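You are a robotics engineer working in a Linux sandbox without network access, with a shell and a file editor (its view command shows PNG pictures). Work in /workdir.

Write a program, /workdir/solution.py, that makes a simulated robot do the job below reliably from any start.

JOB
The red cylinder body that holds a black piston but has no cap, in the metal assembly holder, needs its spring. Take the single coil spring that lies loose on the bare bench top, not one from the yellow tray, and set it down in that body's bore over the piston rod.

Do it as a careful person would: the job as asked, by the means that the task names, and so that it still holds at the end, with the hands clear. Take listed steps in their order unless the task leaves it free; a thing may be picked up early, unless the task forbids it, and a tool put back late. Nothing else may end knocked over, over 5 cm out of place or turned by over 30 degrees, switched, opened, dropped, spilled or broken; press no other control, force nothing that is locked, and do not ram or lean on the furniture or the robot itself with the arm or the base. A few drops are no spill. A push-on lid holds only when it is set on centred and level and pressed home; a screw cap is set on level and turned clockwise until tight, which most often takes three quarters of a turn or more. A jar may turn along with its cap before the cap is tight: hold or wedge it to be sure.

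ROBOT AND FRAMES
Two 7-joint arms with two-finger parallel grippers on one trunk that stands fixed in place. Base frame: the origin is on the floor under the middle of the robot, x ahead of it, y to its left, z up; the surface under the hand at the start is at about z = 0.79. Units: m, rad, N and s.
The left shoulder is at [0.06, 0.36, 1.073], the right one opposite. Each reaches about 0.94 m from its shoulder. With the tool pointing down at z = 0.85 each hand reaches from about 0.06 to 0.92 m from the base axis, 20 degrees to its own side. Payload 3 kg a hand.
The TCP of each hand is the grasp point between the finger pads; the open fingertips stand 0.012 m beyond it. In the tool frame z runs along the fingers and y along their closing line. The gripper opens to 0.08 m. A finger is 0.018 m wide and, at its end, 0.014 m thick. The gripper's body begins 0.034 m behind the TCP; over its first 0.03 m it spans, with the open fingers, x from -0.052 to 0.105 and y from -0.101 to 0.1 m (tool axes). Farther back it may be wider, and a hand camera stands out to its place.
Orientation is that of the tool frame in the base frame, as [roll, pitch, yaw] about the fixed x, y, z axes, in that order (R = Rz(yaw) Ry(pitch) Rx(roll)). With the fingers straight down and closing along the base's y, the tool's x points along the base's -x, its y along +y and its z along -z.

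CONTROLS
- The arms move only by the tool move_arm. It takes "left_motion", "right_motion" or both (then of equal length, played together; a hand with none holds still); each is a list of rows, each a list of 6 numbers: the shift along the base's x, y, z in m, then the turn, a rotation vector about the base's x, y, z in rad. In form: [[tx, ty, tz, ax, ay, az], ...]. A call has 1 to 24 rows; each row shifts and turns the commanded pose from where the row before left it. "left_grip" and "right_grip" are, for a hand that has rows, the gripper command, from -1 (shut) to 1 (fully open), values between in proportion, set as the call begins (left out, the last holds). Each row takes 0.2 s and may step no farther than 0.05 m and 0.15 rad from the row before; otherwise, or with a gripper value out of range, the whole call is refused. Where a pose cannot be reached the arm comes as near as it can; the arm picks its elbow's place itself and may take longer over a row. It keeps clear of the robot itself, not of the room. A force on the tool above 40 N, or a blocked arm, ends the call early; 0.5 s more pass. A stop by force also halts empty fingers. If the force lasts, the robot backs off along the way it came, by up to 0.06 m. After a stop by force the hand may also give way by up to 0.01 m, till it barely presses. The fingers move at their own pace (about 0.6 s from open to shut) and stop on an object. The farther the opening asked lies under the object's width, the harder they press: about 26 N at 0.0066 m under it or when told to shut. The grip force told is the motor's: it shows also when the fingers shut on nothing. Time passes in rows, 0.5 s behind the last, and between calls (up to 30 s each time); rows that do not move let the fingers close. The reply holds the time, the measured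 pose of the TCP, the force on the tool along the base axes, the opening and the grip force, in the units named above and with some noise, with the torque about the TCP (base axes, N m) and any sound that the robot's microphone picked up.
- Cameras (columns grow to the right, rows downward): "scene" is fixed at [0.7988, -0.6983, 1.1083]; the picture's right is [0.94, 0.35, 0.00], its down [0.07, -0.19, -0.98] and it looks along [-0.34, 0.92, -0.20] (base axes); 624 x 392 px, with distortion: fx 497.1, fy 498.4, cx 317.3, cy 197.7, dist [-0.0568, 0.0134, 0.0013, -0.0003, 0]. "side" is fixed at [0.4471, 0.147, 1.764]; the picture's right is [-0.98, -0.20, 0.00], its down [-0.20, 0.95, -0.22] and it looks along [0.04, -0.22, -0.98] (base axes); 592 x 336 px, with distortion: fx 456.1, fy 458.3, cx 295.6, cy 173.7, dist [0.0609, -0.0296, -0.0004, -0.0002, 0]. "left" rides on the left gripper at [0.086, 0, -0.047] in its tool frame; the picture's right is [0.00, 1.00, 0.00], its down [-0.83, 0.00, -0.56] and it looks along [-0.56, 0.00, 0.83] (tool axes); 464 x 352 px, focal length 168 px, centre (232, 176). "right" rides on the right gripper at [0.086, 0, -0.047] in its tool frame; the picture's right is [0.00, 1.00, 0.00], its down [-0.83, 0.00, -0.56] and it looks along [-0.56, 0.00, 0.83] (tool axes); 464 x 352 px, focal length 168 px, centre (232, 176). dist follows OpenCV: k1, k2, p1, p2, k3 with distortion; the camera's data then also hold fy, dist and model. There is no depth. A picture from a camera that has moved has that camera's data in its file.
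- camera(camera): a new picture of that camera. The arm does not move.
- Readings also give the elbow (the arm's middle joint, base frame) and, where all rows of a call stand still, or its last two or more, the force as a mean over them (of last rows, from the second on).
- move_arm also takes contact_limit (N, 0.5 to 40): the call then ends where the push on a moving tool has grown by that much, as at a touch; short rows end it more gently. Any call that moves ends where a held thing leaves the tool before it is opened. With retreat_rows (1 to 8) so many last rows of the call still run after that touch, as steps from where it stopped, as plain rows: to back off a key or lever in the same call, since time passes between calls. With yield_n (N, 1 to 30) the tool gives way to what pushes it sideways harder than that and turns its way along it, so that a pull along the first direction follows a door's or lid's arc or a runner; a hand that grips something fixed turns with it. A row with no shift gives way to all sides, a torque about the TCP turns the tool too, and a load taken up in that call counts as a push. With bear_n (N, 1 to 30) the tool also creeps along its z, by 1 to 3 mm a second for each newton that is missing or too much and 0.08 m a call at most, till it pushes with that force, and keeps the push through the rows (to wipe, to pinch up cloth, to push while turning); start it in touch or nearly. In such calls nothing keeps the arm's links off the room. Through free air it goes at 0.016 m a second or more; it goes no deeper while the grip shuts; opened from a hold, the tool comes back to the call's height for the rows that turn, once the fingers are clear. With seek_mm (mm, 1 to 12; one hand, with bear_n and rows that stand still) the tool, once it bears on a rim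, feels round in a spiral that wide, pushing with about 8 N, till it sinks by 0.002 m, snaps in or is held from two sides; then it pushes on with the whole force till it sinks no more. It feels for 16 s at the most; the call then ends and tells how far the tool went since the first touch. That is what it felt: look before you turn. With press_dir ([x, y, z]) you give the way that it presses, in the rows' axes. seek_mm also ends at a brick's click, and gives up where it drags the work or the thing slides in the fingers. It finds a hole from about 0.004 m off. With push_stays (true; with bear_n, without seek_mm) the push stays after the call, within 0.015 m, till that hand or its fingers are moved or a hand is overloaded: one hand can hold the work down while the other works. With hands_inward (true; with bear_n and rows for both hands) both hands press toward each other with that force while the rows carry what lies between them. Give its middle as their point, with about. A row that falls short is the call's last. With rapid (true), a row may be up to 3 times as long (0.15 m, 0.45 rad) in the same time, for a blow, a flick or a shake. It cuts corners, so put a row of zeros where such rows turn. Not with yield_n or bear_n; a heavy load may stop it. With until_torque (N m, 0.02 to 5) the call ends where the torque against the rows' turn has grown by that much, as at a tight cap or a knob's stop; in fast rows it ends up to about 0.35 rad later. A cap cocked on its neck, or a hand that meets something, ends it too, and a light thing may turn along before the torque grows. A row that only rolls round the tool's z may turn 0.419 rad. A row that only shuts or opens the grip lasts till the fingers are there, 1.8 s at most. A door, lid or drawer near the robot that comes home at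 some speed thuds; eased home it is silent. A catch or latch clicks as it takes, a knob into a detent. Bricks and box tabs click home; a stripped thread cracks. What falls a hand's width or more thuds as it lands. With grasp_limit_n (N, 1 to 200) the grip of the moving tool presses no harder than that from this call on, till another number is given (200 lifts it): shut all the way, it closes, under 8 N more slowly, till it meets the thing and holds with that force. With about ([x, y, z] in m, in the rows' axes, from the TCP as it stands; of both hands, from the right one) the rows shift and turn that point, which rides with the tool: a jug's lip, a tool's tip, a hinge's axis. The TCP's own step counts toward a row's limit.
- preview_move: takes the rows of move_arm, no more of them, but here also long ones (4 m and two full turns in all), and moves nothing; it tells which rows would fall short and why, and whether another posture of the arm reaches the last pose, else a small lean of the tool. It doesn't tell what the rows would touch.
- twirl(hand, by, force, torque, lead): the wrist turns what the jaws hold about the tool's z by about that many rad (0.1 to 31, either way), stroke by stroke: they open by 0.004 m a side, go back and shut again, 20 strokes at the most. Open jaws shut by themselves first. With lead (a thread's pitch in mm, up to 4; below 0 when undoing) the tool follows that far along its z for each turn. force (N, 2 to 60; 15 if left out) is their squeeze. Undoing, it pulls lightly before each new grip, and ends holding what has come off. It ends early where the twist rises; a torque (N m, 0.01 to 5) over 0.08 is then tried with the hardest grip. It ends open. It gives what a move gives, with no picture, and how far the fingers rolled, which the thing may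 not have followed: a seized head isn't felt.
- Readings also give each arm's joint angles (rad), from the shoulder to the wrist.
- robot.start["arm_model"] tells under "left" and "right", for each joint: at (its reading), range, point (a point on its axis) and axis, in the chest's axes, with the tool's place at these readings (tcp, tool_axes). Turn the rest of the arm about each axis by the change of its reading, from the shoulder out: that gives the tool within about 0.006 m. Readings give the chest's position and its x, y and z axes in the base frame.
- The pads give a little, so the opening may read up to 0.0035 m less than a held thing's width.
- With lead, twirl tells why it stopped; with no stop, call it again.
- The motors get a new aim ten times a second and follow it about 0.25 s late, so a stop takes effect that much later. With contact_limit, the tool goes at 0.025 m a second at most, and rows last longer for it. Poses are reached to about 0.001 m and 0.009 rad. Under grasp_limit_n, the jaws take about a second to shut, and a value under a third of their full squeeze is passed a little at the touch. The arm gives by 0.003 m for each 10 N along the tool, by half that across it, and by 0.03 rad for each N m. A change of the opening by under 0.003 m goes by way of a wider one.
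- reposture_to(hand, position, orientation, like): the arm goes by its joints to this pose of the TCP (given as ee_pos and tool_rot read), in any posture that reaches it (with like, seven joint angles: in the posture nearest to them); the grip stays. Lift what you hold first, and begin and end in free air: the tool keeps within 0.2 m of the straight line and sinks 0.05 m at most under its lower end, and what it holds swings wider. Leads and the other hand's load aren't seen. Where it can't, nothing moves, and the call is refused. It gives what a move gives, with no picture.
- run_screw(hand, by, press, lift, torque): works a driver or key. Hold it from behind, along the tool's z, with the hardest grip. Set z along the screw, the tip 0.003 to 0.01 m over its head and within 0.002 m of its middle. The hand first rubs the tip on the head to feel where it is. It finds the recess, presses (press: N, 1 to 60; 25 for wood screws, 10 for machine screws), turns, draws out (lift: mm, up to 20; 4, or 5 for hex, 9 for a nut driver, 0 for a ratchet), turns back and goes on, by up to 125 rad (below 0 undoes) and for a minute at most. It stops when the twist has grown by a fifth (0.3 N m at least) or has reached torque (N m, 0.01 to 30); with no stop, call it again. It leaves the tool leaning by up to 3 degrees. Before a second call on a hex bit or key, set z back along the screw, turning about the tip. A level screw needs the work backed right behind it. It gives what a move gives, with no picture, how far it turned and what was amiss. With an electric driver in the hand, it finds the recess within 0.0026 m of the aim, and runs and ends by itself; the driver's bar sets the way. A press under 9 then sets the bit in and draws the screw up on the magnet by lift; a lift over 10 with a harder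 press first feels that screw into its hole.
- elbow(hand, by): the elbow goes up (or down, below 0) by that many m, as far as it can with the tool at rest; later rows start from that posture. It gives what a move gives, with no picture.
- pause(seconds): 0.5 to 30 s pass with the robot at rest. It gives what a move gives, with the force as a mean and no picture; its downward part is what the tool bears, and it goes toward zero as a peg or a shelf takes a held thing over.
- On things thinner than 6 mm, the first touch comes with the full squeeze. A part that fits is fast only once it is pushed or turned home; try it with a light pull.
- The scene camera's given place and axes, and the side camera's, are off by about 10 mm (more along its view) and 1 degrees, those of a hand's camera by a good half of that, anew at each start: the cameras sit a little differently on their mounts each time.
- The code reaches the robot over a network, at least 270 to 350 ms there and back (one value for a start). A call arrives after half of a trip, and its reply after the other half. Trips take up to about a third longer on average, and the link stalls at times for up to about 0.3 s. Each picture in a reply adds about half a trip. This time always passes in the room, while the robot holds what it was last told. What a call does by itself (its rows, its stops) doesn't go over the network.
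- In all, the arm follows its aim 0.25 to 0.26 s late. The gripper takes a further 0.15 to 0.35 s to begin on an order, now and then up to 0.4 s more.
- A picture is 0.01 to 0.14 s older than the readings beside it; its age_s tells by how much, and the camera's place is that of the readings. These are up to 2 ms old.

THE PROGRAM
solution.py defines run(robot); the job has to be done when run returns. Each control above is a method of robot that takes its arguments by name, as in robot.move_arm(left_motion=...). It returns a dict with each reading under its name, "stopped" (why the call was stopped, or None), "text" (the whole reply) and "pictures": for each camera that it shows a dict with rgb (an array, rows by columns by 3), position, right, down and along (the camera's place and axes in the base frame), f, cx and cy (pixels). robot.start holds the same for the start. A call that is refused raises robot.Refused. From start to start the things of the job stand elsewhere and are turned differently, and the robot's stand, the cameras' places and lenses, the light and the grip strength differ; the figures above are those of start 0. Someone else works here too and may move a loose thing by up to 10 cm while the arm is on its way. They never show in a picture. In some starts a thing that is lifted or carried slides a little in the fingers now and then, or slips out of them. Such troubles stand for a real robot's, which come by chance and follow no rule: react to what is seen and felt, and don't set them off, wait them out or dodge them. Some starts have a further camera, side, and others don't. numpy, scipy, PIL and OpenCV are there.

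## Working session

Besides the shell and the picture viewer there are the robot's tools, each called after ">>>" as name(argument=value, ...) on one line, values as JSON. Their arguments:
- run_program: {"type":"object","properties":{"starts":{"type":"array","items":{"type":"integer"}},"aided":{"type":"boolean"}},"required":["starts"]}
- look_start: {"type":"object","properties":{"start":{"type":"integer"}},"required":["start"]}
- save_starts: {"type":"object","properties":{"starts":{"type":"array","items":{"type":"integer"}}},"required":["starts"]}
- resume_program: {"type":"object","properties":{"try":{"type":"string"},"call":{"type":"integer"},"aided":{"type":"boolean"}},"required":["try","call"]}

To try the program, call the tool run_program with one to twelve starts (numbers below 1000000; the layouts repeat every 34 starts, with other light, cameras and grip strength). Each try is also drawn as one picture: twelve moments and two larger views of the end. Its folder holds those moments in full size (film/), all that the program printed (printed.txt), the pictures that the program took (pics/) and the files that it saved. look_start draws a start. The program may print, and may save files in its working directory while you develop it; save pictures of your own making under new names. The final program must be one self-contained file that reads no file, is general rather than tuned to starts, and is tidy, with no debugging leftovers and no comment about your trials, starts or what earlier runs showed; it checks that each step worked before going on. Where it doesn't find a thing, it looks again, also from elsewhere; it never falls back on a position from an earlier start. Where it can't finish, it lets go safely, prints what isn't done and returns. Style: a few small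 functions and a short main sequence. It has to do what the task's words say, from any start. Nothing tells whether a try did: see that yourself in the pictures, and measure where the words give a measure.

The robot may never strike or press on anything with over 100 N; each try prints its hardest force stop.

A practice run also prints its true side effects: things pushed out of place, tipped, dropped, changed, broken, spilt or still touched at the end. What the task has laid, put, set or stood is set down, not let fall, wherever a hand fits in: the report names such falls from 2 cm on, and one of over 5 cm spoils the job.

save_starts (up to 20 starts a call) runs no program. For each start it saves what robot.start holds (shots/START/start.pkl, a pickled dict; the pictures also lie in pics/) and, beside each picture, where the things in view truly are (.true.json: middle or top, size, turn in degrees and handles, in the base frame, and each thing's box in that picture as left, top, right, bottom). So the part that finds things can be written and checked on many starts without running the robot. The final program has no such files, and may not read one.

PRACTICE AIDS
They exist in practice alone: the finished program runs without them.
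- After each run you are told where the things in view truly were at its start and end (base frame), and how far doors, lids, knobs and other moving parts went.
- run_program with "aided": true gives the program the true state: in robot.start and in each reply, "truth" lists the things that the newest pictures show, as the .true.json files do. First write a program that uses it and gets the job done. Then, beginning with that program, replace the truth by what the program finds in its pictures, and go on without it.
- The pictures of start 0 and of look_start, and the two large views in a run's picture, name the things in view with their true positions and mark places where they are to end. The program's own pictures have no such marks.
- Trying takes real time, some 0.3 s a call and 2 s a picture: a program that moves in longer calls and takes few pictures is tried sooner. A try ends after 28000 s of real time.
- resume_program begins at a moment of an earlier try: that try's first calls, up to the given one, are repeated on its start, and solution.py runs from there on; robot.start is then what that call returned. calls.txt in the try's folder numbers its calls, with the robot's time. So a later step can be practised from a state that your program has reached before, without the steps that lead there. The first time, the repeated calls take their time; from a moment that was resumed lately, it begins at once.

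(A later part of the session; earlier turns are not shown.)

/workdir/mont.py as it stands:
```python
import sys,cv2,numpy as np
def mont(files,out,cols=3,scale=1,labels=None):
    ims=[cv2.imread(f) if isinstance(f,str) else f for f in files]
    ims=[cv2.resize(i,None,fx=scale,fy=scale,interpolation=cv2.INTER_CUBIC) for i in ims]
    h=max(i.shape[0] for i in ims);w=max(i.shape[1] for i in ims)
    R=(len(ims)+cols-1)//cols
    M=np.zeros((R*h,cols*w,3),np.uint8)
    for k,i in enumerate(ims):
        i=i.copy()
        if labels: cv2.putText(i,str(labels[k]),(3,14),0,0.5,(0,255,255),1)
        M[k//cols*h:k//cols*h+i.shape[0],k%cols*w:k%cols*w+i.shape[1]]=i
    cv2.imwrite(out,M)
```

View /workdir/v/a.png

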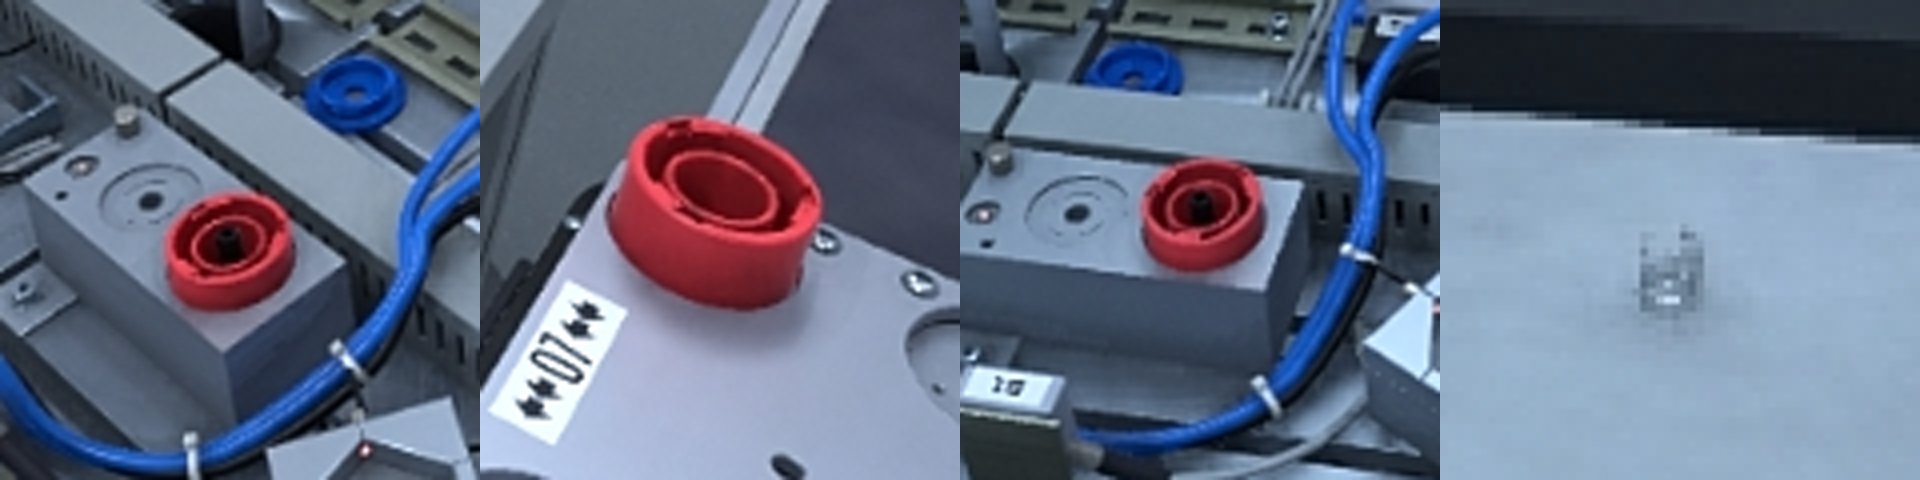

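```bash
cd /workdir; cat > kin.py <<'E'
import pickle,numpy as np
from scipy.spatial.transform import Rotation as Ro
from scipy.optimize import least_squares
np.set_printoptions(precision=4,suppress=True,linewidth=200)
s=pickle.load(open('shots/0/start.pkl','rb'));M=s['arm_model']['right']
at=np.array(M['at']);rg=np.array(M['range']);P=np.array(M['point']);A=np.array(M['axis']);C=np.array([0,0,1.073])
def fk(q):
    R=np.eye(3);t=np.zeros(3);pts=[]
    for i in range(7):
        pts.append(R@P[i]+t+C)
        r=Ro.from_rotvec(A[i]/np.linalg.norm(A[i])*(q[i]-at[i])).as_matrix()
        t=t+R@(P[i]-r@P[i]);R=R@r
    return R@M['tcp']+t+C,R@np.array(M['tool_axes']).T,pts
def rot(phi,th):
    x=np.array([np.cos(phi)*np.cos(th),np.sin(phi)*np.cos(th),np.sin(th)]);z=np.array([np.cos(phi)*np.sin(th),np.sin(phi)*np.sin(th),-np.cos(th)])
    return np.stack([x,np.cross(z,x),z],1)
def ik(p,R,q0):
    def f(q):
        a,b,_=fk(q);return np.r_[a-p,0.2*Ro.from_matrix(b@R.T).as_rotvec(),2e-4*(q-q0)]
    r=least_squares(f,q0,bounds=(rg[:,0],rg[:,1]));return r.x,np.linalg.norm(r.fun[:6])
if __name__=='__main__':
    for b in [(0.872,-0.045),(0.822,-0.045),(0.772,-0.045),(0.872,0.005)]:
        for th in (0,10,20,25,30,35):
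            phi=np.arctan2(b[1]+.36,b[0]-.06)
            q,e=ik(np.array([*b,0.858]),rot(phi,np.radians(th)),np.array([.37,.9,0,1.2,0,1,-3.1]))
            print(b,th,round(e,4),q,fk(q)[2][3],fk(q)[2][4])
E
python kin.py
```

```text
(0.872, -0.045) 0 0.0454 [ 0.3705  1.3474 -0.0021  0.467   0.0022  1.1722 -3.1419] [ 0.3643 -0.2419  1.0626] [ 0.7304 -0.1     1.05  ]
(0.872, -0.045) 10 0.022 [ 0.3708  1.364  -0.003   0.467   0.0032  1.0641 -3.1421] [ 0.3641 -0.242   1.0572] [ 0.7299 -0.1001  1.0381]
(0.872, -0.045) 20 0.0 [ 0.3692  1.368   0.0025  0.4997 -0.0027  0.9248 -3.1409] [ 0.3641 -0.2421  1.0559] [ 0.729  -0.1006  1.0224]
(0.872, -0.045) 25 0.0 [ 0.3668  1.2007  0.0062  0.8443 -0.0079  0.6602 -3.1385] [ 0.3627 -0.2432  1.1104] [ 0.7162 -0.1058  1.0084]
(0.872, -0.045) 30 0.0 [ 0.3655  1.1486  0.0073  0.9819 -0.0108  0.4875 -3.1365] [ 0.3606 -0.2443  1.1273] [ 0.7047 -0.1104  0.9933]
(0.872, -0.045) 35 0.0 [ 0.3646  1.1239  0.0078  1.0728 -0.0141  0.334  -3.1339] [ 0.3593 -0.2451  1.1352] [ 0.6944 -0.1147  0.9771]
(0.822, -0.045) 0 0.0121 [ 0.3926  1.3319 -0.0027  0.467   0.0027  1.2997 -3.142 ] [ 0.3618 -0.2353  1.0676] [ 0.7247 -0.0852  1.0612]
(0.822, -0.045) 10 0.0 [ 0.3866  1.1146  0.0101  0.9032 -0.0108  0.9492 -3.1376] [ 0.3561 -0.2386  1.1382] [ 0.7089 -0.0922  1.0466]
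(0.822, -0.045) 20 0.0 [ 0.3833  0.9932  0.0125  1.1922 -0.0161  0.6071 -3.1336] [ 0.3469 -0.2432  1.1765] [ 0.6805 -0.1043  1.0224]
(0.822, -0.045) 25 0.0 [ 0.3823  0.9644  0.0126  1.2853 -0.019   0.4556 -3.131 ] [ 0.3441 -0.2446  1.1853] [ 0.6679 -0.1098  1.0084]
(0.822, -0.045) 30 0.0 [ 0.382   0.9491  0.0118  1.3579 -0.0221  0.311  -3.1279] [ 0.3426 -0.2454  1.19  ] [ 0.6565 -0.1148  0.9933]
(0.822, -0.045) 35 0.0 [ 0.3828  0.9452  0.0095  1.4136 -0.025   0.1719 -3.1242] [ 0.3421 -0.2456  1.1912] [ 0.6463 -0.1193  0.9771]
(0.772, -0.045) 0 0.0 [ 0.4065  1.0155  0.017   1.0364 -0.0163  1.0897 -3.135 ] [ 0.346  -0.2353  1.1695] [ 0.6918 -0.0812  1.065 ]
(0.772, -0.045) 10 0.0 [ 0.4018  0.8915  0.0199  1.3129 -0.0216  0.7628 -3.1307] [ 0.3333 -0.2421  1.2074] [ 0.6603 -0.0955  1.0466]
(0.772, -0.045) 20 0.0 [ 0.3998  0.8301  0.0196  1.4955 -0.0275  0.4671 -3.1252] [ 0.3255 -0.2461  1.2254] [ 0.6323 -0.1084  1.0224]
(0.772, -0.045) 25 0.0 [ 0.4002  0.816   0.0175  1.5641 -0.0306  0.3253 -3.1217] [ 0.3235 -0.247   1.2294] [ 0.6199 -0.1143  1.0084]
(0.772, -0.045) 30 0.0 [ 0.4024  0.8116  0.0135  1.6198 -0.0329  0.1866 -3.1182] [ 0.3227 -0.247   1.2307] [ 0.6086 -0.1196  0.9933]
(0.772, -0.045) 35 0.0 [ 0.4066  0.8162  0.0074  1.6635 -0.033   0.0509 -3.1155] [ 0.3231 -0.246   1.2294] [ 0.5985 -0.1243  0.9771]
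(0.872, 0.005) 0 0.0596 [ 0.4229  1.3542 -0.002   0.4669  0.0021  1.1209 -3.1419] [ 0.3577 -0.2262  1.0604] [ 0.7157 -0.0653  1.0452]
(0.872, 0.005) 10 0.0367 [ 0.423   1.3716 -0.0022  0.467   0.0024  1.0116 -3.142 ] [ 0.3574 -0.2263  1.0547] [ 0.7151 -0.0655  1.0326]
(0.872, 0.005) 20 0.0154 [ 0.423   1.3943 -0.0023  0.467   0.0026  0.8862 -3.142 ] [ 0.357  -0.2265  1.0473] [ 0.7141 -0.066   1.0164]
(0.872, 0.005) 25 0.0055 [ 0.4231  1.4083 -0.0025  0.467   0.003   0.8149 -3.1422] [ 0.3566 -0.2267  1.0427] [ 0.7133 -0.0663  1.0063]
(0.872, 0.005) 30 0.0 [ 0.4172  1.3068  0.0122  0.6873 -0.0158  0.6238 -3.1363] [ 0.3582 -0.2267  1.0758] [ 0.7083 -0.0691  0.9933]
(0.872, 0.005) 35 0.0 [ 0.4149  1.2399  0.0138  0.8545 -0.0212  0.4363 -3.1322] [ 0.3576 -0.2277  1.0977] [ 0.6984 -0.074   0.9771]
```

```bash
cd /workdir; cat > base.py <<'E'
import pickle, time
import numpy as np, cv2
from scipy.spatial.transform import Rotation as Ro
np.set_printoptions(precision=4,suppress=True,linewidth=200)
def rot(phi,th):
    x=np.array([np.cos(phi)*np.cos(th),np.sin(phi)*np.cos(th),np.sin(th)]);z=np.array([np.cos(phi)*np.sin(th),np.sin(phi)*np.sin(th),-np.cos(th)])
    return np.stack([x,np.cross(z,x),z],1)
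class Dev:
    def __init__(s,robot):
        s.r=robot;s.last=robot.start;s.log=[];s.phi=np.pi;s.th=0
    def pos(s,h='right'): return np.array(s.last[h+'_ee_pos'])
    def R(s,h='right'): return Ro.from_euler('xyz',s.last[h+'_tool_rot']).as_matrix()
    def keep(s,tag,r):
        s.last={**s.last,**r};s.log.append((tag,r));return r
    def go(s,p,phi=None,th=None,tag='',step=0.04,**kw):
        phi=s.phi if phi is None else phi;th=s.th if th is None else th
        p0=s.pos();p=np.array(p,float)
        n=int(max(1,np.ceil(np.linalg.norm(p-p0)/step),np.ceil(np.hypot(phi-s.phi,th-s.th)/0.135)))
        Rs=[s.R()]+[rot(s.phi+(phi-s.phi)*k/n,s.th+(th-s.th)*k/n) for k in range(1,n+1)]
        rows=[[*((p-p0)/n),*Ro.from_matrix(Rs[k+1]@Rs[k].T).as_rotvec()] for k in range(n)]
        rows=[[float(v) for v in r] for r in rows]
        for k in range(0,n,24):
            r=s.keep(tag+'_mv',s.r.move_arm(right_motion=rows[k:k+24],**kw))
        s.phi,s.th=phi,th
        print(tag,'err',(s.pos()-p)*1000,np.degrees(Ro.from_matrix(s.R()@rot(phi,th).T).as_rotvec()),r['stopped'],list(r['pictures']),r['right_ft_force'],r['right_finger_gap'],r['right_joint angles'],r['clock'])
        return r
    def cam(s,tag,c='right'):
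        return s.keep(tag,s.r.camera(camera=c))
    def save(s):
        pickle.dump((s.r.start,s.log),open('log.pkl','wb'))
def truth(r,name,zmax=0.9):
    for t in r['truth']:
        c=t.get('centre',t.get('top'))
        if t['name']==name and c[2]<zmax: return np.array(c)
E
cat > ex1.py <<'E'
def run(robot):
    d=Dev(robot);D=np.radians
    sp=truth(robot.start,'coil spring');b=truth(robot.start,'holder body bore')
    try:
        dl=np.array([0.35,0.5,1.2])-d.pos('left')
        r=d.keep('l',robot.move_arm(left_motion=[[*map(float,dl/12),0,0,0]]*12));print(r['text'])
        az=lambda p:np.arctan2(p[1]+.36,p[0]-.06)
        ph=2*np.pi+az(sp)-D(15);th=D(28)
        d.go([0.5,-0.15,1.1],2*np.pi,0,'flip');d.cam('flip')
        d.go([0.5,-0.15,1.1],2*np.pi,th,'tilt');print(d.cam('tilt')['text'])
        for z in (1.0,0.92,0.87,0.84):
            d.go([*sp[:2],z],ph,th,f's{z}');d.cam(f's{z}')
        d.cam('sc','scene')
        d.go([*sp[:2],0.84],ph-D(40),th,'sr');d.cam('sr')
        d.go([*sp[:2],0.84],ph-D(80),th,'sr2');d.cam('sr2')
        d.go([*sp[:2],0.84],ph,th,'sg',right_grip=-0.3);d.cam('sg')
        d.go([*sp[:2],0.84],ph,th,'sg2',right_grip=-1);d.cam('sg2')
        d.go([*sp[:2],1.0],ph,th,'up',right_grip=-0.3)
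        ph=2*np.pi+az(b)
        for dx,z in ((-.08,1.0),(-.03,0.95),(0,0.91),(0,0.885)):
            d.go([b[0]+dx,b[1],z],ph,th,f'b{z}');d.cam(f'b{z}')
        d.cam('sc2','scene');d.cam('sd2','side')
        d.go([b[0]-.05,b[1],0.95],ph,th,'up')
    finally: d.save()
E
cat base.py ex1.py > solution.py
```

```text
(no output)
```

>>> run_program(starts=[5], aided=true)

```text
start 5: the program ran to its end; ended at 47 s after 34 calls; force stops 0; side effects: none; picture: runs/003_start5/film.png
truly, at the start (base frame, m): coil spring middle [0.432, 0.065, 0.798], turned 173.0 degrees; holder body bore top [0.872, -0.045, 0.82], turned -90.0 degrees; wide-bore cylinder body middle [0.731, 0.318, 0.972], turned 10.0 degrees; workpiece pallet middle [0.785, 0.35, 0.947], turned -90.0 degrees; fallen cylinder cap middle [0.766, -0.112, 0.795], turned -70.0 degrees; workpiece pallet middle [0.958, 0.35, 0.947], turned -90.0 degrees; cap feed button middle [0.64, -0.545, 0.84], slid to -0.0 (shut 0.0, open 0.004)
truly, at the end (base frame, m): coil spring middle [0.432, 0.065, 0.798], turned 173.0 degrees; holder body bore top [0.872, -0.045, 0.82], turned -90.0 degrees; wide-bore cylinder body middle [0.872, -0.045, 0.829], turned -75.0 degrees; wide piston middle [0.872, -0.045, 0.831], turned -90.0 degrees; fallen cylinder cap middle [0.766, -0.112, 0.795], turned -70.0 degrees; spring shuttle middle [0.905, -0.264, 0.81], slid to 0.0 (shut 0.0, open 0.069); right clamp knob middle [0.97, 0.192, 0.805], turned to 0.0 degrees (shut 0.0, open 90.0); left clamp knob middle [0.963, 0.243, 0.805], turned to 0.0 degrees (shut 0.0, open 90.0); cylinder cap middle [1.073, -0.304, 0.914], turned -154.0 degrees; cylinder cap middle [1.073, -0.303, 0.904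], turned 169.0 degrees; cylinder cap middle [1.073, -0.304, 0.894], turned 132.0 degrees; cylinder cap middle [1.073, -0.303, 0.884], turned 95.0 degrees; wide-bore cylinder body middle [0.731, 0.318, 0.972], turned 10.0 degrees; workpiece pallet middle [0.785, 0.35, 0.947], turned -90.0 degrees; workpiece pallet middle [0.958, 0.35, 0.947], turned -90.0 degrees; cap pusher middle [1.073, -0.375, 0.835], slid to 0.0 (shut 0.0, open 0.07)
truly, parts that move: cap feed button slides from 0 (shut) to 4 (open) mm: -0 at the start, -0 to -0 on the way, -0 at the end; spring shuttle slides from 0 (shut) to 69 (open) mm: 0 at the start, 0 to 0 on the way, 0 at the end; right clamp knob turns from 0 (shut) to 90 (open) degrees: 0 at the start, 0 to 0 on the way, 0 at the end; left clamp knob turns from 0 (shut) to 90 (open) degrees: 0 at the start, 0 to 0 on the way, 0 at the end; cap pusher slides from 0 (shut) to 70 (open) mm: 0 at the start, 0 to 0 on the way, 0 at the end
0.101, 2.138, 0.014, 1.129, 0.307]
right_elbow: [0.1032, -0.341, 1.399]
left joints allow a turn about the tool's z of: [4.363, -3.665]
chest position: [-0.0001, 0.0001, 1.0729]
chest axes: [[1.0, 0.0001, -0.0002], [-0.0001, 1.0, 0.0], [0.0002, 0.0, 1.0]]
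flip err [-1.   0.6  0.3] [-0.0913 -0.0001  0.1146] None [] [-0.1, 0.4, 0.9] 0.08 [0.476, -0.202, -0.028, 2.22, -0.009, 1.126, -2.69] 8.8
tilt err [-0.1 -0.6 -0.2] [ 0.1822  0.0963 -0.3046] None [] [-0.5, -0.9, 0.3] 0.08 [0.387, -0.389, 0.087, 2.546, -0.344, 0.569, -2.409] 11.0
taken
s1.0 err [-0.1  1.   1. ] [ 0.1086 -0.0175  0.0429] None [] [-0.1, 0.9, -0.5] 0.08 [0.578, 0.009, 0.25, 2.423, -0.457, 0.257, -2.489] 14.6
s0.92 err [ 1.5 -0.4  0.6] [-0.1085 -0.1638  0.4189] None [] [-0.3, -0.7, -0.4] 0.08 [0.639, 0.204, 0.117, 2.382, -0.941, 0.119, -2.077] 16.7
s0.87 err [-0.3 -0.2 -1.6] [-0.0572 -0.0594 -0.1575] None [] [0.6, -0.1, 0.0] 0.08 [0.771, 0.344, -0.047, 2.299, -1.292, 0.054, -1.721] 19.3
s0.84 err [ 0.5 -1.2  0.4] [ 0.0065 -0.1547 -0.1575] None [] [-0.2, -0.6, -0.4] 0.08 [0.834, 0.426, -0.124, 2.232, -1.504, 0.019, -1.494] 20.9
sr err [-1.5  1.  -1.1] [0.0433 0.2081 0.0184] None [] [0.6, -0.1, 0.1] 0.08 [0.911, 0.4, -0.038, 2.232, -1.061, 0.443, -1.194] 24.2
sr2 err [-0.3  0.9  0.6] [ 0.1258  0.0085 -0.3432] None [] [-0.5, -0.6, 1.1] 0.08 [0.983, 0.471, -0.028, 2.058, -0.651, 0.829, -0.871] 26.8
sg err [ 0.2 -1.6 -1. ] [ 0.0398 -0.202   0.6446] None [] [0.6, -0.1, 0.5] 0.0278 [0.829, 0.431, -0.122, 2.224, -1.548, 0.01, -1.468] 30.4
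sg2 err [-0.1  0.7  1.1] [ 0.0557  0.4284 -0.3088] None [] [-0.8, 0.5, -0.3] 0.0001 [0.82, 0.424, -0.105, 2.238, -1.463, 0.023, -1.532] 32.6
up err [-1.5  0.  -2.4] [ 0.1405 -0.0649  0.1575] None [] [-0.1, 0.3, -0.2] 0.0278 [0.527, 0.012, 0.298, 2.429, -0.469, 0.246, -2.48] 34.8
b1.0 err [0.5 0.8 1.3] [-0.142  -0.1359  0.1863] None [] [-0.8, 0.2, -0.2] 0.0278 [0.251, 0.646, 0.192, 1.494, -0.237, 0.529, -2.964] 37.7
b0.95 err [-0.2 -0.5 -0.2] [-0.2458  0.1321 -0.3862] None [] [0.6, 0.0, 0.4] 0.0278 [0.278, 0.878, 0.152, 1.223, -0.206, 0.569, -3.014] 39.6
b0.91 err [ 0.2  0.  -0.4] [ 0.1965 -0.0042  0.0934] None [] [-0.6, 0.4, 0.6] 0.0278 [0.276, 1.077, 0.164, 0.972, -0.202, 0.614, -3.06] 41.6
b0.885 err [ 0.1 -1.8 -0.5] [ 0.1965 -0.0042  0.0934] None [] [0.0, 0.0, 0.2] 0.0278 [0.274, 1.115, 0.162, 0.967, -0.209, 0.579, -3.056] 43.4
up err [ 0.2  2.4 -0.4] [-0.2834 -0.191   0.0483] None [] [0.0, -0.8, 0.7] 0.0278 [0.271, 0.812, 0.164, 1.344, -0.237, 0.511, -2.981] 46.7
```

```bash
cd /workdir; ls runs/003_start5 runs/003_start5/*/ | head -70; head -12 runs/003_start5/printed.txt; cat runs/003_start5/calls.txt | head -8 | cut -c1-250
```

```text
runs/003_start5:
calls.txt
film
film.png
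log.pkl
pics
printed.txt
solution.py

runs/003_start5/film/:
00_0s.png
01_9s.png
02_15s.png
03_21s.png
04_22s.png
05_28s.png
06_28s.png
07_33s.png
08_38s.png
09_44s.png
10_44s.png
11_47s.png

runs/003_start5/pics/:
000_left.json
000_left.png
000_right.json
000_right.png
000_scene.json
000_scene.png
000_side.json
000_side.png
004_right.json
004_right.png
006_right.json
006_right.png
009_right.json
009_right.png
011_right.json
011_right.png
013_right.json
013_right.png
016_right.json
016_right.png
017_scene.json
017_scene.png
019_right.json
019_right.png
021_right.json
021_right.png
024_right.json
024_right.png
027_right.json
027_right.png
030_right.json
030_right.png
033_right.json
033_right.png
035_right.json
035_right.png
038_right.json
038_right.png
039_scene.json
039_scene.png
040_side.json
040_side.png
clock: 3.2
left_ee_pos: [0.3506, 0.5006, 1.2002]
left_tool_rot: [-3.14, 0.002, 3.14]
left_ft_force: [0.2, 0.0, -0.2]
left_wrist_torque: [0.02, 0.03, 0.02]
left_finger_gap: 0.0801
left_finger_force: 0.1
left_joint angles: [-0.12, -0.777, -0.23, 2.41, -0.159, 1.496, -0.276]
left_elbow: [-0.1042, 0.3597, 1.3553]
right_ee_pos: [0.5472, -0.2002, 1.1001]
right_tool_rot: [-3.141, 0.0, 3.141]
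right_ft_force: [0.4, 0.2, 0.3]
1 3.2 s move_arm
2 8.8 s move_arm
3 9.2 s camera
4 11.0 s move_arm
5 11.4 s camera
6 14.6 s move_arm
7 15.1 s camera
8 16.7 s move_arm
```

View /workdir/runs/003_start5/film.png

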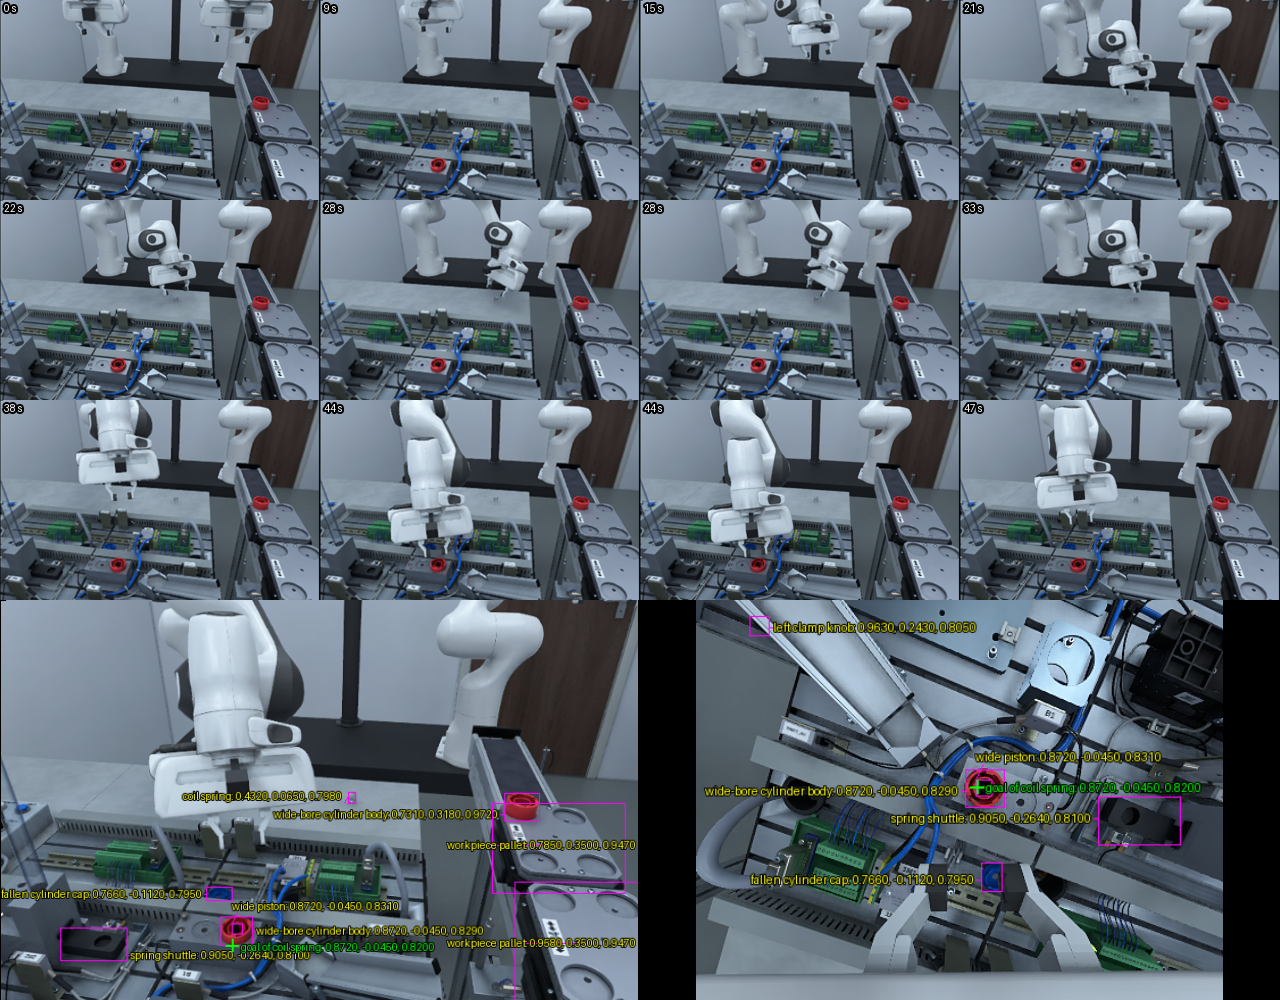

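```bash
cd /workdir; python -c "
from mont import *
P='runs/003_start5/pics/'
n=['009','011','013','016','019','021','024','027','030','033','035','038']
mont([P+k+'_right.png' for k in n],'v/a.png',4,1,n)
c=lambda k,x,y,w=60:cv2.imread(P+k+'_right.png')[y-w:y+w,x-w:x+w]
mont([c('013',245,200),c('016',245,215),c('027',245,235),c('035',245,210),c('038',245,215),c('024',245,235)],'v/b.png',3,5)
"
```

```text
(no output)
```

View /workdir/v/a.png

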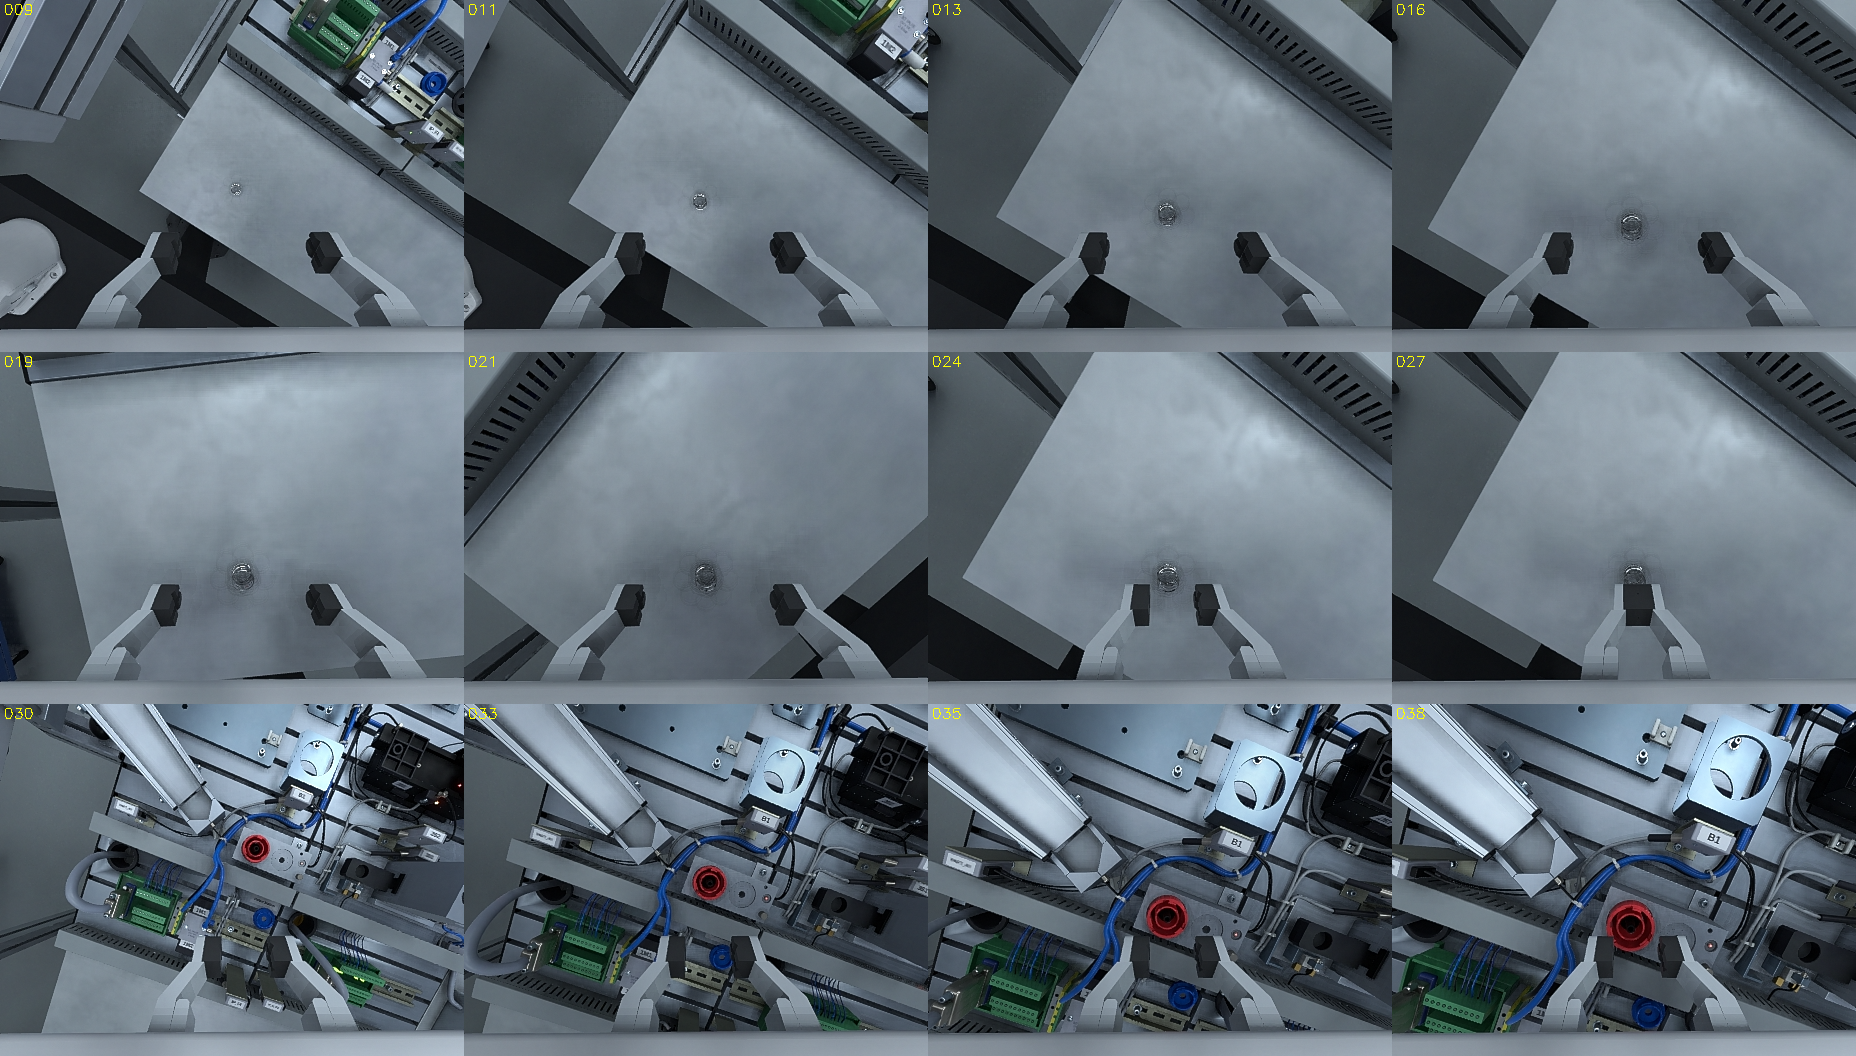

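View /workdir/v/b.png

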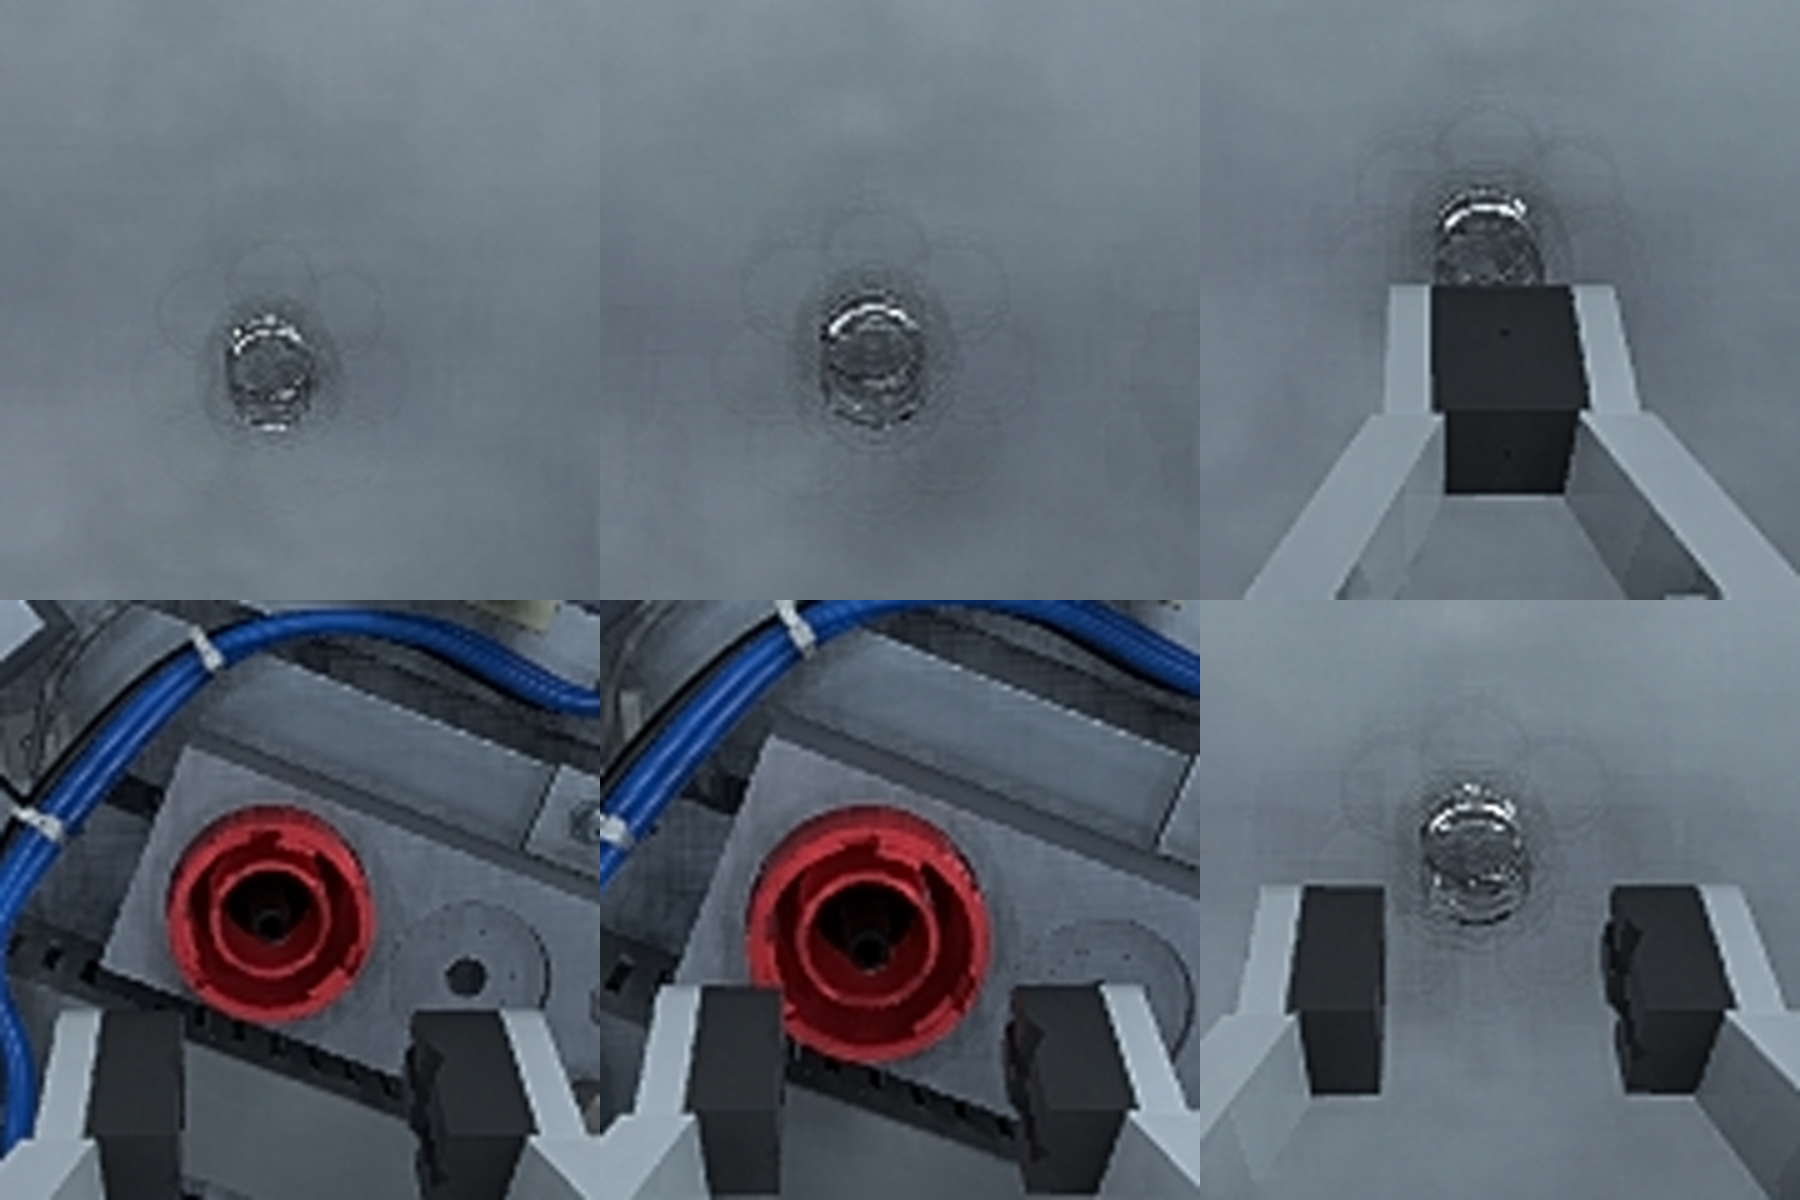

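```bash
cd /workdir; cat > an1.py <<'E'
from base import *
st,log=pickle.load(open('runs/003_start5/log.pkl','rb'))
for tag,r in log:
    if 'right' in r['pictures']:
        p=r['pictures']['right'];R=Ro.from_euler('xyz',r['right_tool_rot']).as_matrix()
        Rc=np.stack([p['right'],p['down'],p['along']],1)
        print(tag,r['right_ee_pos'],R.T@(p['position']-r['right_ee_pos'])*1000,Ro.from_matrix(R.T@Rc).as_euler('xyz',degrees=True),p['age_s'])
    else: print('   ',tag,r.get('right_ee_pos'),r.get('right_tool_rot'))
print(log[2][1].keys())
E
python an1.py 2>&1 | cut -c1-400
```

```text
    l [0.5472, -0.2002, 1.1001] [-3.141, 0.0, 3.141]
    flip_mv [0.499, -0.1494, 1.1003] [3.14, 0.0, 0.002]
Traceback (most recent call last):
  File "/workdir/an1.py", line 5, in <module>
    p=r['pictures']['right'];R=Ro.from_euler('xyz',r['right_tool_rot']).as_matrix()
                                                   ~^^^^^^^^^^^^^^^^^^
KeyError: 'right_tool_rot'
```

```bash
cd /workdir; cat > an1.py <<'E'
from base import *
st,log=pickle.load(open('runs/003_start5/log.pkl','rb'))
for tag,r in log:
    if 'right_ee_pos' in r: L=r
    if 'right' in r['pictures']:
        p=r['pictures']['right'];R=Ro.from_euler('xyz',L['right_tool_rot']).as_matrix()
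        Rc=np.stack([p['right'],p['down'],p['along']],1)
        print(tag,L['right_ee_pos'],R.T@(p['position']-L['right_ee_pos'])*1000,Ro.from_matrix(R.T@Rc).as_euler('xyz',degrees=True),p['age_s'])
print(log[2][1].keys(),log[1][1].keys())
E
python an1.py 2>&1 | cut -c1-700
```

```text
flip [0.499, -0.1494, 1.1003] [ 84.5994   0.4455 -47.8994] [-34.2242   0.1502  90.1844] 0.027
tilt [0.4999, -0.1506, 1.0998] [ 84.9587  -1.0409 -48.4738] [-34.1784   0.093   89.9757] 0.017
s1.0 [0.4319, 0.066, 1.001] [ 84.9835  -0.9981 -48.0581] [-34.2275   0.1827  90.0374] 0.029
s0.92 [0.4335, 0.0646, 0.9206] [ 84.9295  -0.7489 -47.5247] [-34.336    0.079   90.1116] 0.038
s0.87 [0.4317, 0.0648, 0.8684] [ 85.1316  -1.0055 -47.9286] [-34.277    0.1632  90.0163] 0.018
s0.84 [0.4325, 0.0638, 0.8404] [ 85.374   -1.2555 -47.6801] [-34.3849   0.1516  90.0404] 0.047
sr [0.4305, 0.066, 0.8389] [ 84.336   -0.4228 -48.5847] [-34.1948   0.05    89.9536] 0.029
sr2 [0.4317, 0.0659, 0.8406] [ 84.9335   0.6647 -48.0391] [-34.1323   0.0291  89.9065] 0.022
sg [0.4322, 0.0634, 0.839] [ 85.0631  -1.0245 -48.4673] [-34.262    0.12    90.1598] 0.041
sg2 [0.4319, 0.0657, 0.8411] [ 84.6286  -1.084  -48.092 ] [-34.2215   0.2101  90.0833] 0.027
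b1.0 [0.7925, -0.0442, 1.0013] [ 84.4407  -1.3383 -48.1276] [-34.0454   0.249   90.0591] 0.015
b0.95 [0.8418, -0.0455, 0.9498] [ 84.8504  -0.7514 -48.4299] [-34.1734   0.1051  90.0286] 0.018
b0.91 [0.8722, -0.045, 0.9096] [ 84.793   -0.9248 -48.4982] [-34.1444   0.1416  90.0398] 0.018
b0.885 [0.8721, -0.0468, 0.8845] [ 85.0549  -0.723  -48.4726] [-34.1378   0.1359  90.0449] 0.04
dict_keys(['stopped', 'text', 'taken', 'truth', 'pictures']) dict_keys(['stopped', 'text', 'clock', 'left_ee_pos', 'left_tool_rot', 'left_ft_force', 'left_wrist_torque', 'left_finger_gap', 'left_finger_force', 'left_joint angles', 'left_elbow', 'right_ee_pos', 'right_tool_rot', 'right_ft_force', 'right_wrist_torque', 'right_finger_gap', 'right_finger_force', 'right_joint angles', 'right_elbow', "right joints allow a turn about the tool's z of", 'chest position', 'chest axes', 'truth', 'pictures'])
```

```bash
cd /workdir; cat > an2.py <<'E'
from base import *
import sys,itertools
from scipy.optimize import least_squares
st,log=pickle.load(open('runs/003_start5/log.pkl','rb'))
V={'start':(st['pictures']['right'],st)}
for tag,r in log:
    if 'right_ee_pos' in r: L=r
    if 'right' in r['pictures']: V[tag]=(r['pictures']['right'],L)
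sift=cv2.SIFT_create(contrastThreshold=0.02,enable_precise_upscale=True)
def feats(p):
    g=cv2.cvtColor(p['rgb'],cv2.COLOR_RGB2GRAY)
    k,d=sift.detectAndCompute(g,None)
    return np.array([a.pt for a in k]),d
use=['start','flip','tilt','s1.0','b1.0','b0.95','b0.91','b0.885']
F={t:feats(V[t][0]) for t in use}
Rn=Ro.from_euler('xyz',[-34.2,0,90],degrees=True).as_matrix();tn=np.array([.0857,0,-.0477])
def pose(t,mode):
    p,L=V[t]
    if mode=='cam': return np.stack([p['right'],p['down'],p['along']],1),np.array(p['position'])
    R=Ro.from_euler('xyz',L['right_tool_rot']).as_matrix();return R@Rn,L['right_ee_pos']+R@tn
Ms=[]
for a,b in itertools.combinations(use,2):
    m=[x for x,y in cv2.BFMatcher().knnMatch(F[a][1],F[b][1],2) if x.distance<0.7*y.distance]
    A=F[a][0][[x.queryIdx for x in m]];B=F[b][0][[x.trainIdx for x in m]]
    k=np.linalg.norm(A-B,axis=1)>3
    Ms.append((a,b,A[k],B[k]))
print([(a,b,len(A)) for a,b,A,B in Ms])
def res(x,mode,intr):
    out=[];dR=Ro.from_rotvec(x[3:6]).as_matrix()
    f=168.5+(x[6] if intr else 0);c=np.array([231.5,175.5])+(x[7:9] if intr else 0)
    for a,b,A,B in Ms:
        (Ra,ta),(Rb,tb)=pose(a,mode),pose(b,mode)
        ra=np.c_[(A-c)/f,np.ones(len(A))]@(Ra@dR).T;rb=np.c_[(B-c)/f,np.ones(len(A))]@(Rb@dR).T
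        t=tb+Rb@x[:3]-ta-Ra@x[:3]
        na=np.cross(t,rb);nb=np.cross(t,ra)
        e=(ra*na).sum(1)/np.sqrt((((na@Ra)[:,:2])**2).sum(1)+(((nb@Rb)[:,:2])**2).sum(1))
        out.append(e*f)
    return np.concatenate(out)
for mode in ('cam','tool'):
  for intr in (0,1):
    x=np.zeros(9)
    for sc in (3,1,.3):
        r=least_squares(lambda x:np.r_[res(x,mode,intr),x[6:]*1e-3],x,loss='cauchy',f_scale=sc,x_scale=[.001]*6+[1]*3);x=r.x
    e=res(x,mode,intr);print(mode,Rn@x[:3]*1000,np.degrees(x[3:6]),x[6:],np.median(abs(e)),(abs(e)<1).mean(),len(e))
E
python an2.py
```

```text
[('start', 'flip', 4), ('start', 'tilt', 8), ('start', 's1.0', 3), ('start', 'b1.0', 2), ('start', 'b0.95', 7), ('start', 'b0.91', 3), ('start', 'b0.885', 4), ('flip', 'tilt', 8), ('flip', 's1.0', 3), ('flip', 'b1.0', 3), ('flip', 'b0.95', 2), ('flip', 'b0.91', 6), ('flip', 'b0.885', 2), ('tilt', 's1.0', 16), ('tilt', 'b1.0', 20), ('tilt', 'b0.95', 13), ('tilt', 'b0.91', 5), ('tilt', 'b0.885', 10), ('s1.0', 'b1.0', 10), ('s1.0', 'b0.95', 7), ('s1.0', 'b0.91', 17), ('s1.0', 'b0.885', 7), ('b1.0', 'b0.95', 115), ('b1.0', 'b0.91', 49), ('b1.0', 'b0.885', 26), ('b0.95', 'b0.91', 121), ('b0.95', 'b0.885', 66), ('b0.91', 'b0.885', 153)]
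cam [ 2.35   -5.6981 -2.8117] [-0.3531  0.4855 -0.0719] [0. 0. 0.] 0.48067506686002714 0.6347826086956522 690
cam [-22.7308   5.4912  34.0445] [-0.7029  0.03    0.3095] [-1.4059  0.1657  1.1552] 0.4805595203270422 0.6231884057971014 690
tool [-2.8617 -3.997   3.2866] [-0.2628  0.4193  0.1002] [0. 0. 0.] 0.4937155918922624 0.6376811594202898 690
tool [-9.8918  2.9417  4.3565] [-0.799   0.8733  0.6487] [-3.8101  3.3277 -0.5536] 0.486555297719956 0.6318840579710145 690
```

```bash
cd /workdir; cat > ex2.py <<'E'
def run(robot):
    d=Dev(robot);D=np.radians
    sp=truth(robot.start,'coil spring');b=truth(robot.start,'holder body bore')
    def small(v,n=1,z=0,**kw):
        p0=d.pos();R0=d.R()
        r=d.keep('sm',robot.move_arm(right_motion=[[*(float(a)/1000/n for a in v),0,0,0]]*n+[[0]*6]*z,**kw))
        print('  small',v,n,z,'moved',(d.pos()-p0)*1000,np.degrees(Ro.from_matrix(d.R()@R0.T).as_rotvec()),d.pos(),r['right_ft_force'],r['right_finger_gap'],r['right_finger_force'],r['stopped'],r['clock'])
    def pause(t=0.5):
        p0=d.pos();r=d.keep('p',robot.pause(seconds=t));print('  pause moved',(d.pos()-p0)*1000,r['right_ft_force'])
    try:
        dl=np.array([0.35,0.5,1.2])-d.pos('left')
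        r=d.keep('l',robot.move_arm(left_motion=[[*map(float,dl/12),0,0,0]]*12))
        az=lambda p:np.arctan2(p[1]+.36,p[0]-.06)
        ph=2*np.pi+az(sp)-D(50);th=D(28)
        d.go([0.5,-0.15,1.1],2*np.pi,th,'tilt')
        d.go([*sp[:2],0.9],ph,th,'s',right_grip=0)
        d.go([*sp[:2],0.84],ph,th,'s');pause();pause(2)
        small([0,0,0]);small([0,0,0],3)
        for v in ([1,0,0],[1,0,0],[-1,0,0],[-1,0,0],[0,1,0],[0,1,0],[0,-.5,0],[0,-.5,0],[0,0,-5],[0,0,5],[0,0,10],[0,0,-10]): small(v)
        small([0,0,10],4,2);small([0,0,-10],4,2)
        d.go([*sp[:2],0.84],ph,th,'s');d.cam('s1')
        d.go([*sp[:2],0.813],ph,th,'s',step=0.01);d.go([*sp[:2],0.813],ph,th,'s');d.cam('s2')
        small([0,0,0],6,right_grip=-1,grasp_limit_n=15);d.cam('s3');print(truth(d.last,'coil spring'))
        d.go([*sp[:2],0.85],ph,th,'up',step=0.01);d.cam('s4');print(truth(d.last,'coil spring'))
        d.go([*sp[:2],0.95],ph,th,'up')
        ph=2*np.pi+az(b)
        d.go([b[0]-.03,b[1],0.95],ph,th,'b');d.cam('b0')
        d.go([*b[:2],0.9],ph,th,'b');d.cam('b1');pause();pause(2)
        for v in ([1,0,0],[1,0,0],[-1,0,0],[-1,0,0],[0,1,0],[0,1,0],[0,-.5,0],[0,-.5,0],[0,0,-5],[0,0,5],[0,0,10],[0,0,-10]): small(v)
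        d.go([*b[:2],0.872],ph,th,'b',step=0.01);d.go([*b[:2],0.872],ph,th,'b');d.cam('b2');print([t for t in d.last['truth'] if t['name']=='coil spring'])
        small([0,0,-16],8,contact_limit=3);d.cam('b3');d.cam('sc','scene');print([t for t in d.last['truth'] if t['name']=='coil spring'])
        small([0,0,0],4,right_grip=-0.3);d.cam('b4')
        small([0,0,30],3);d.cam('b5');print([t for t in d.last['truth'] if t['name']=='coil spring'])
        d.go([b[0]-.05,b[1],0.95],ph,th,'up');d.cam('sc','scene')
    finally: d.save()
E
cat base.py ex2.py > solution.py
```

```text
(no output)
```

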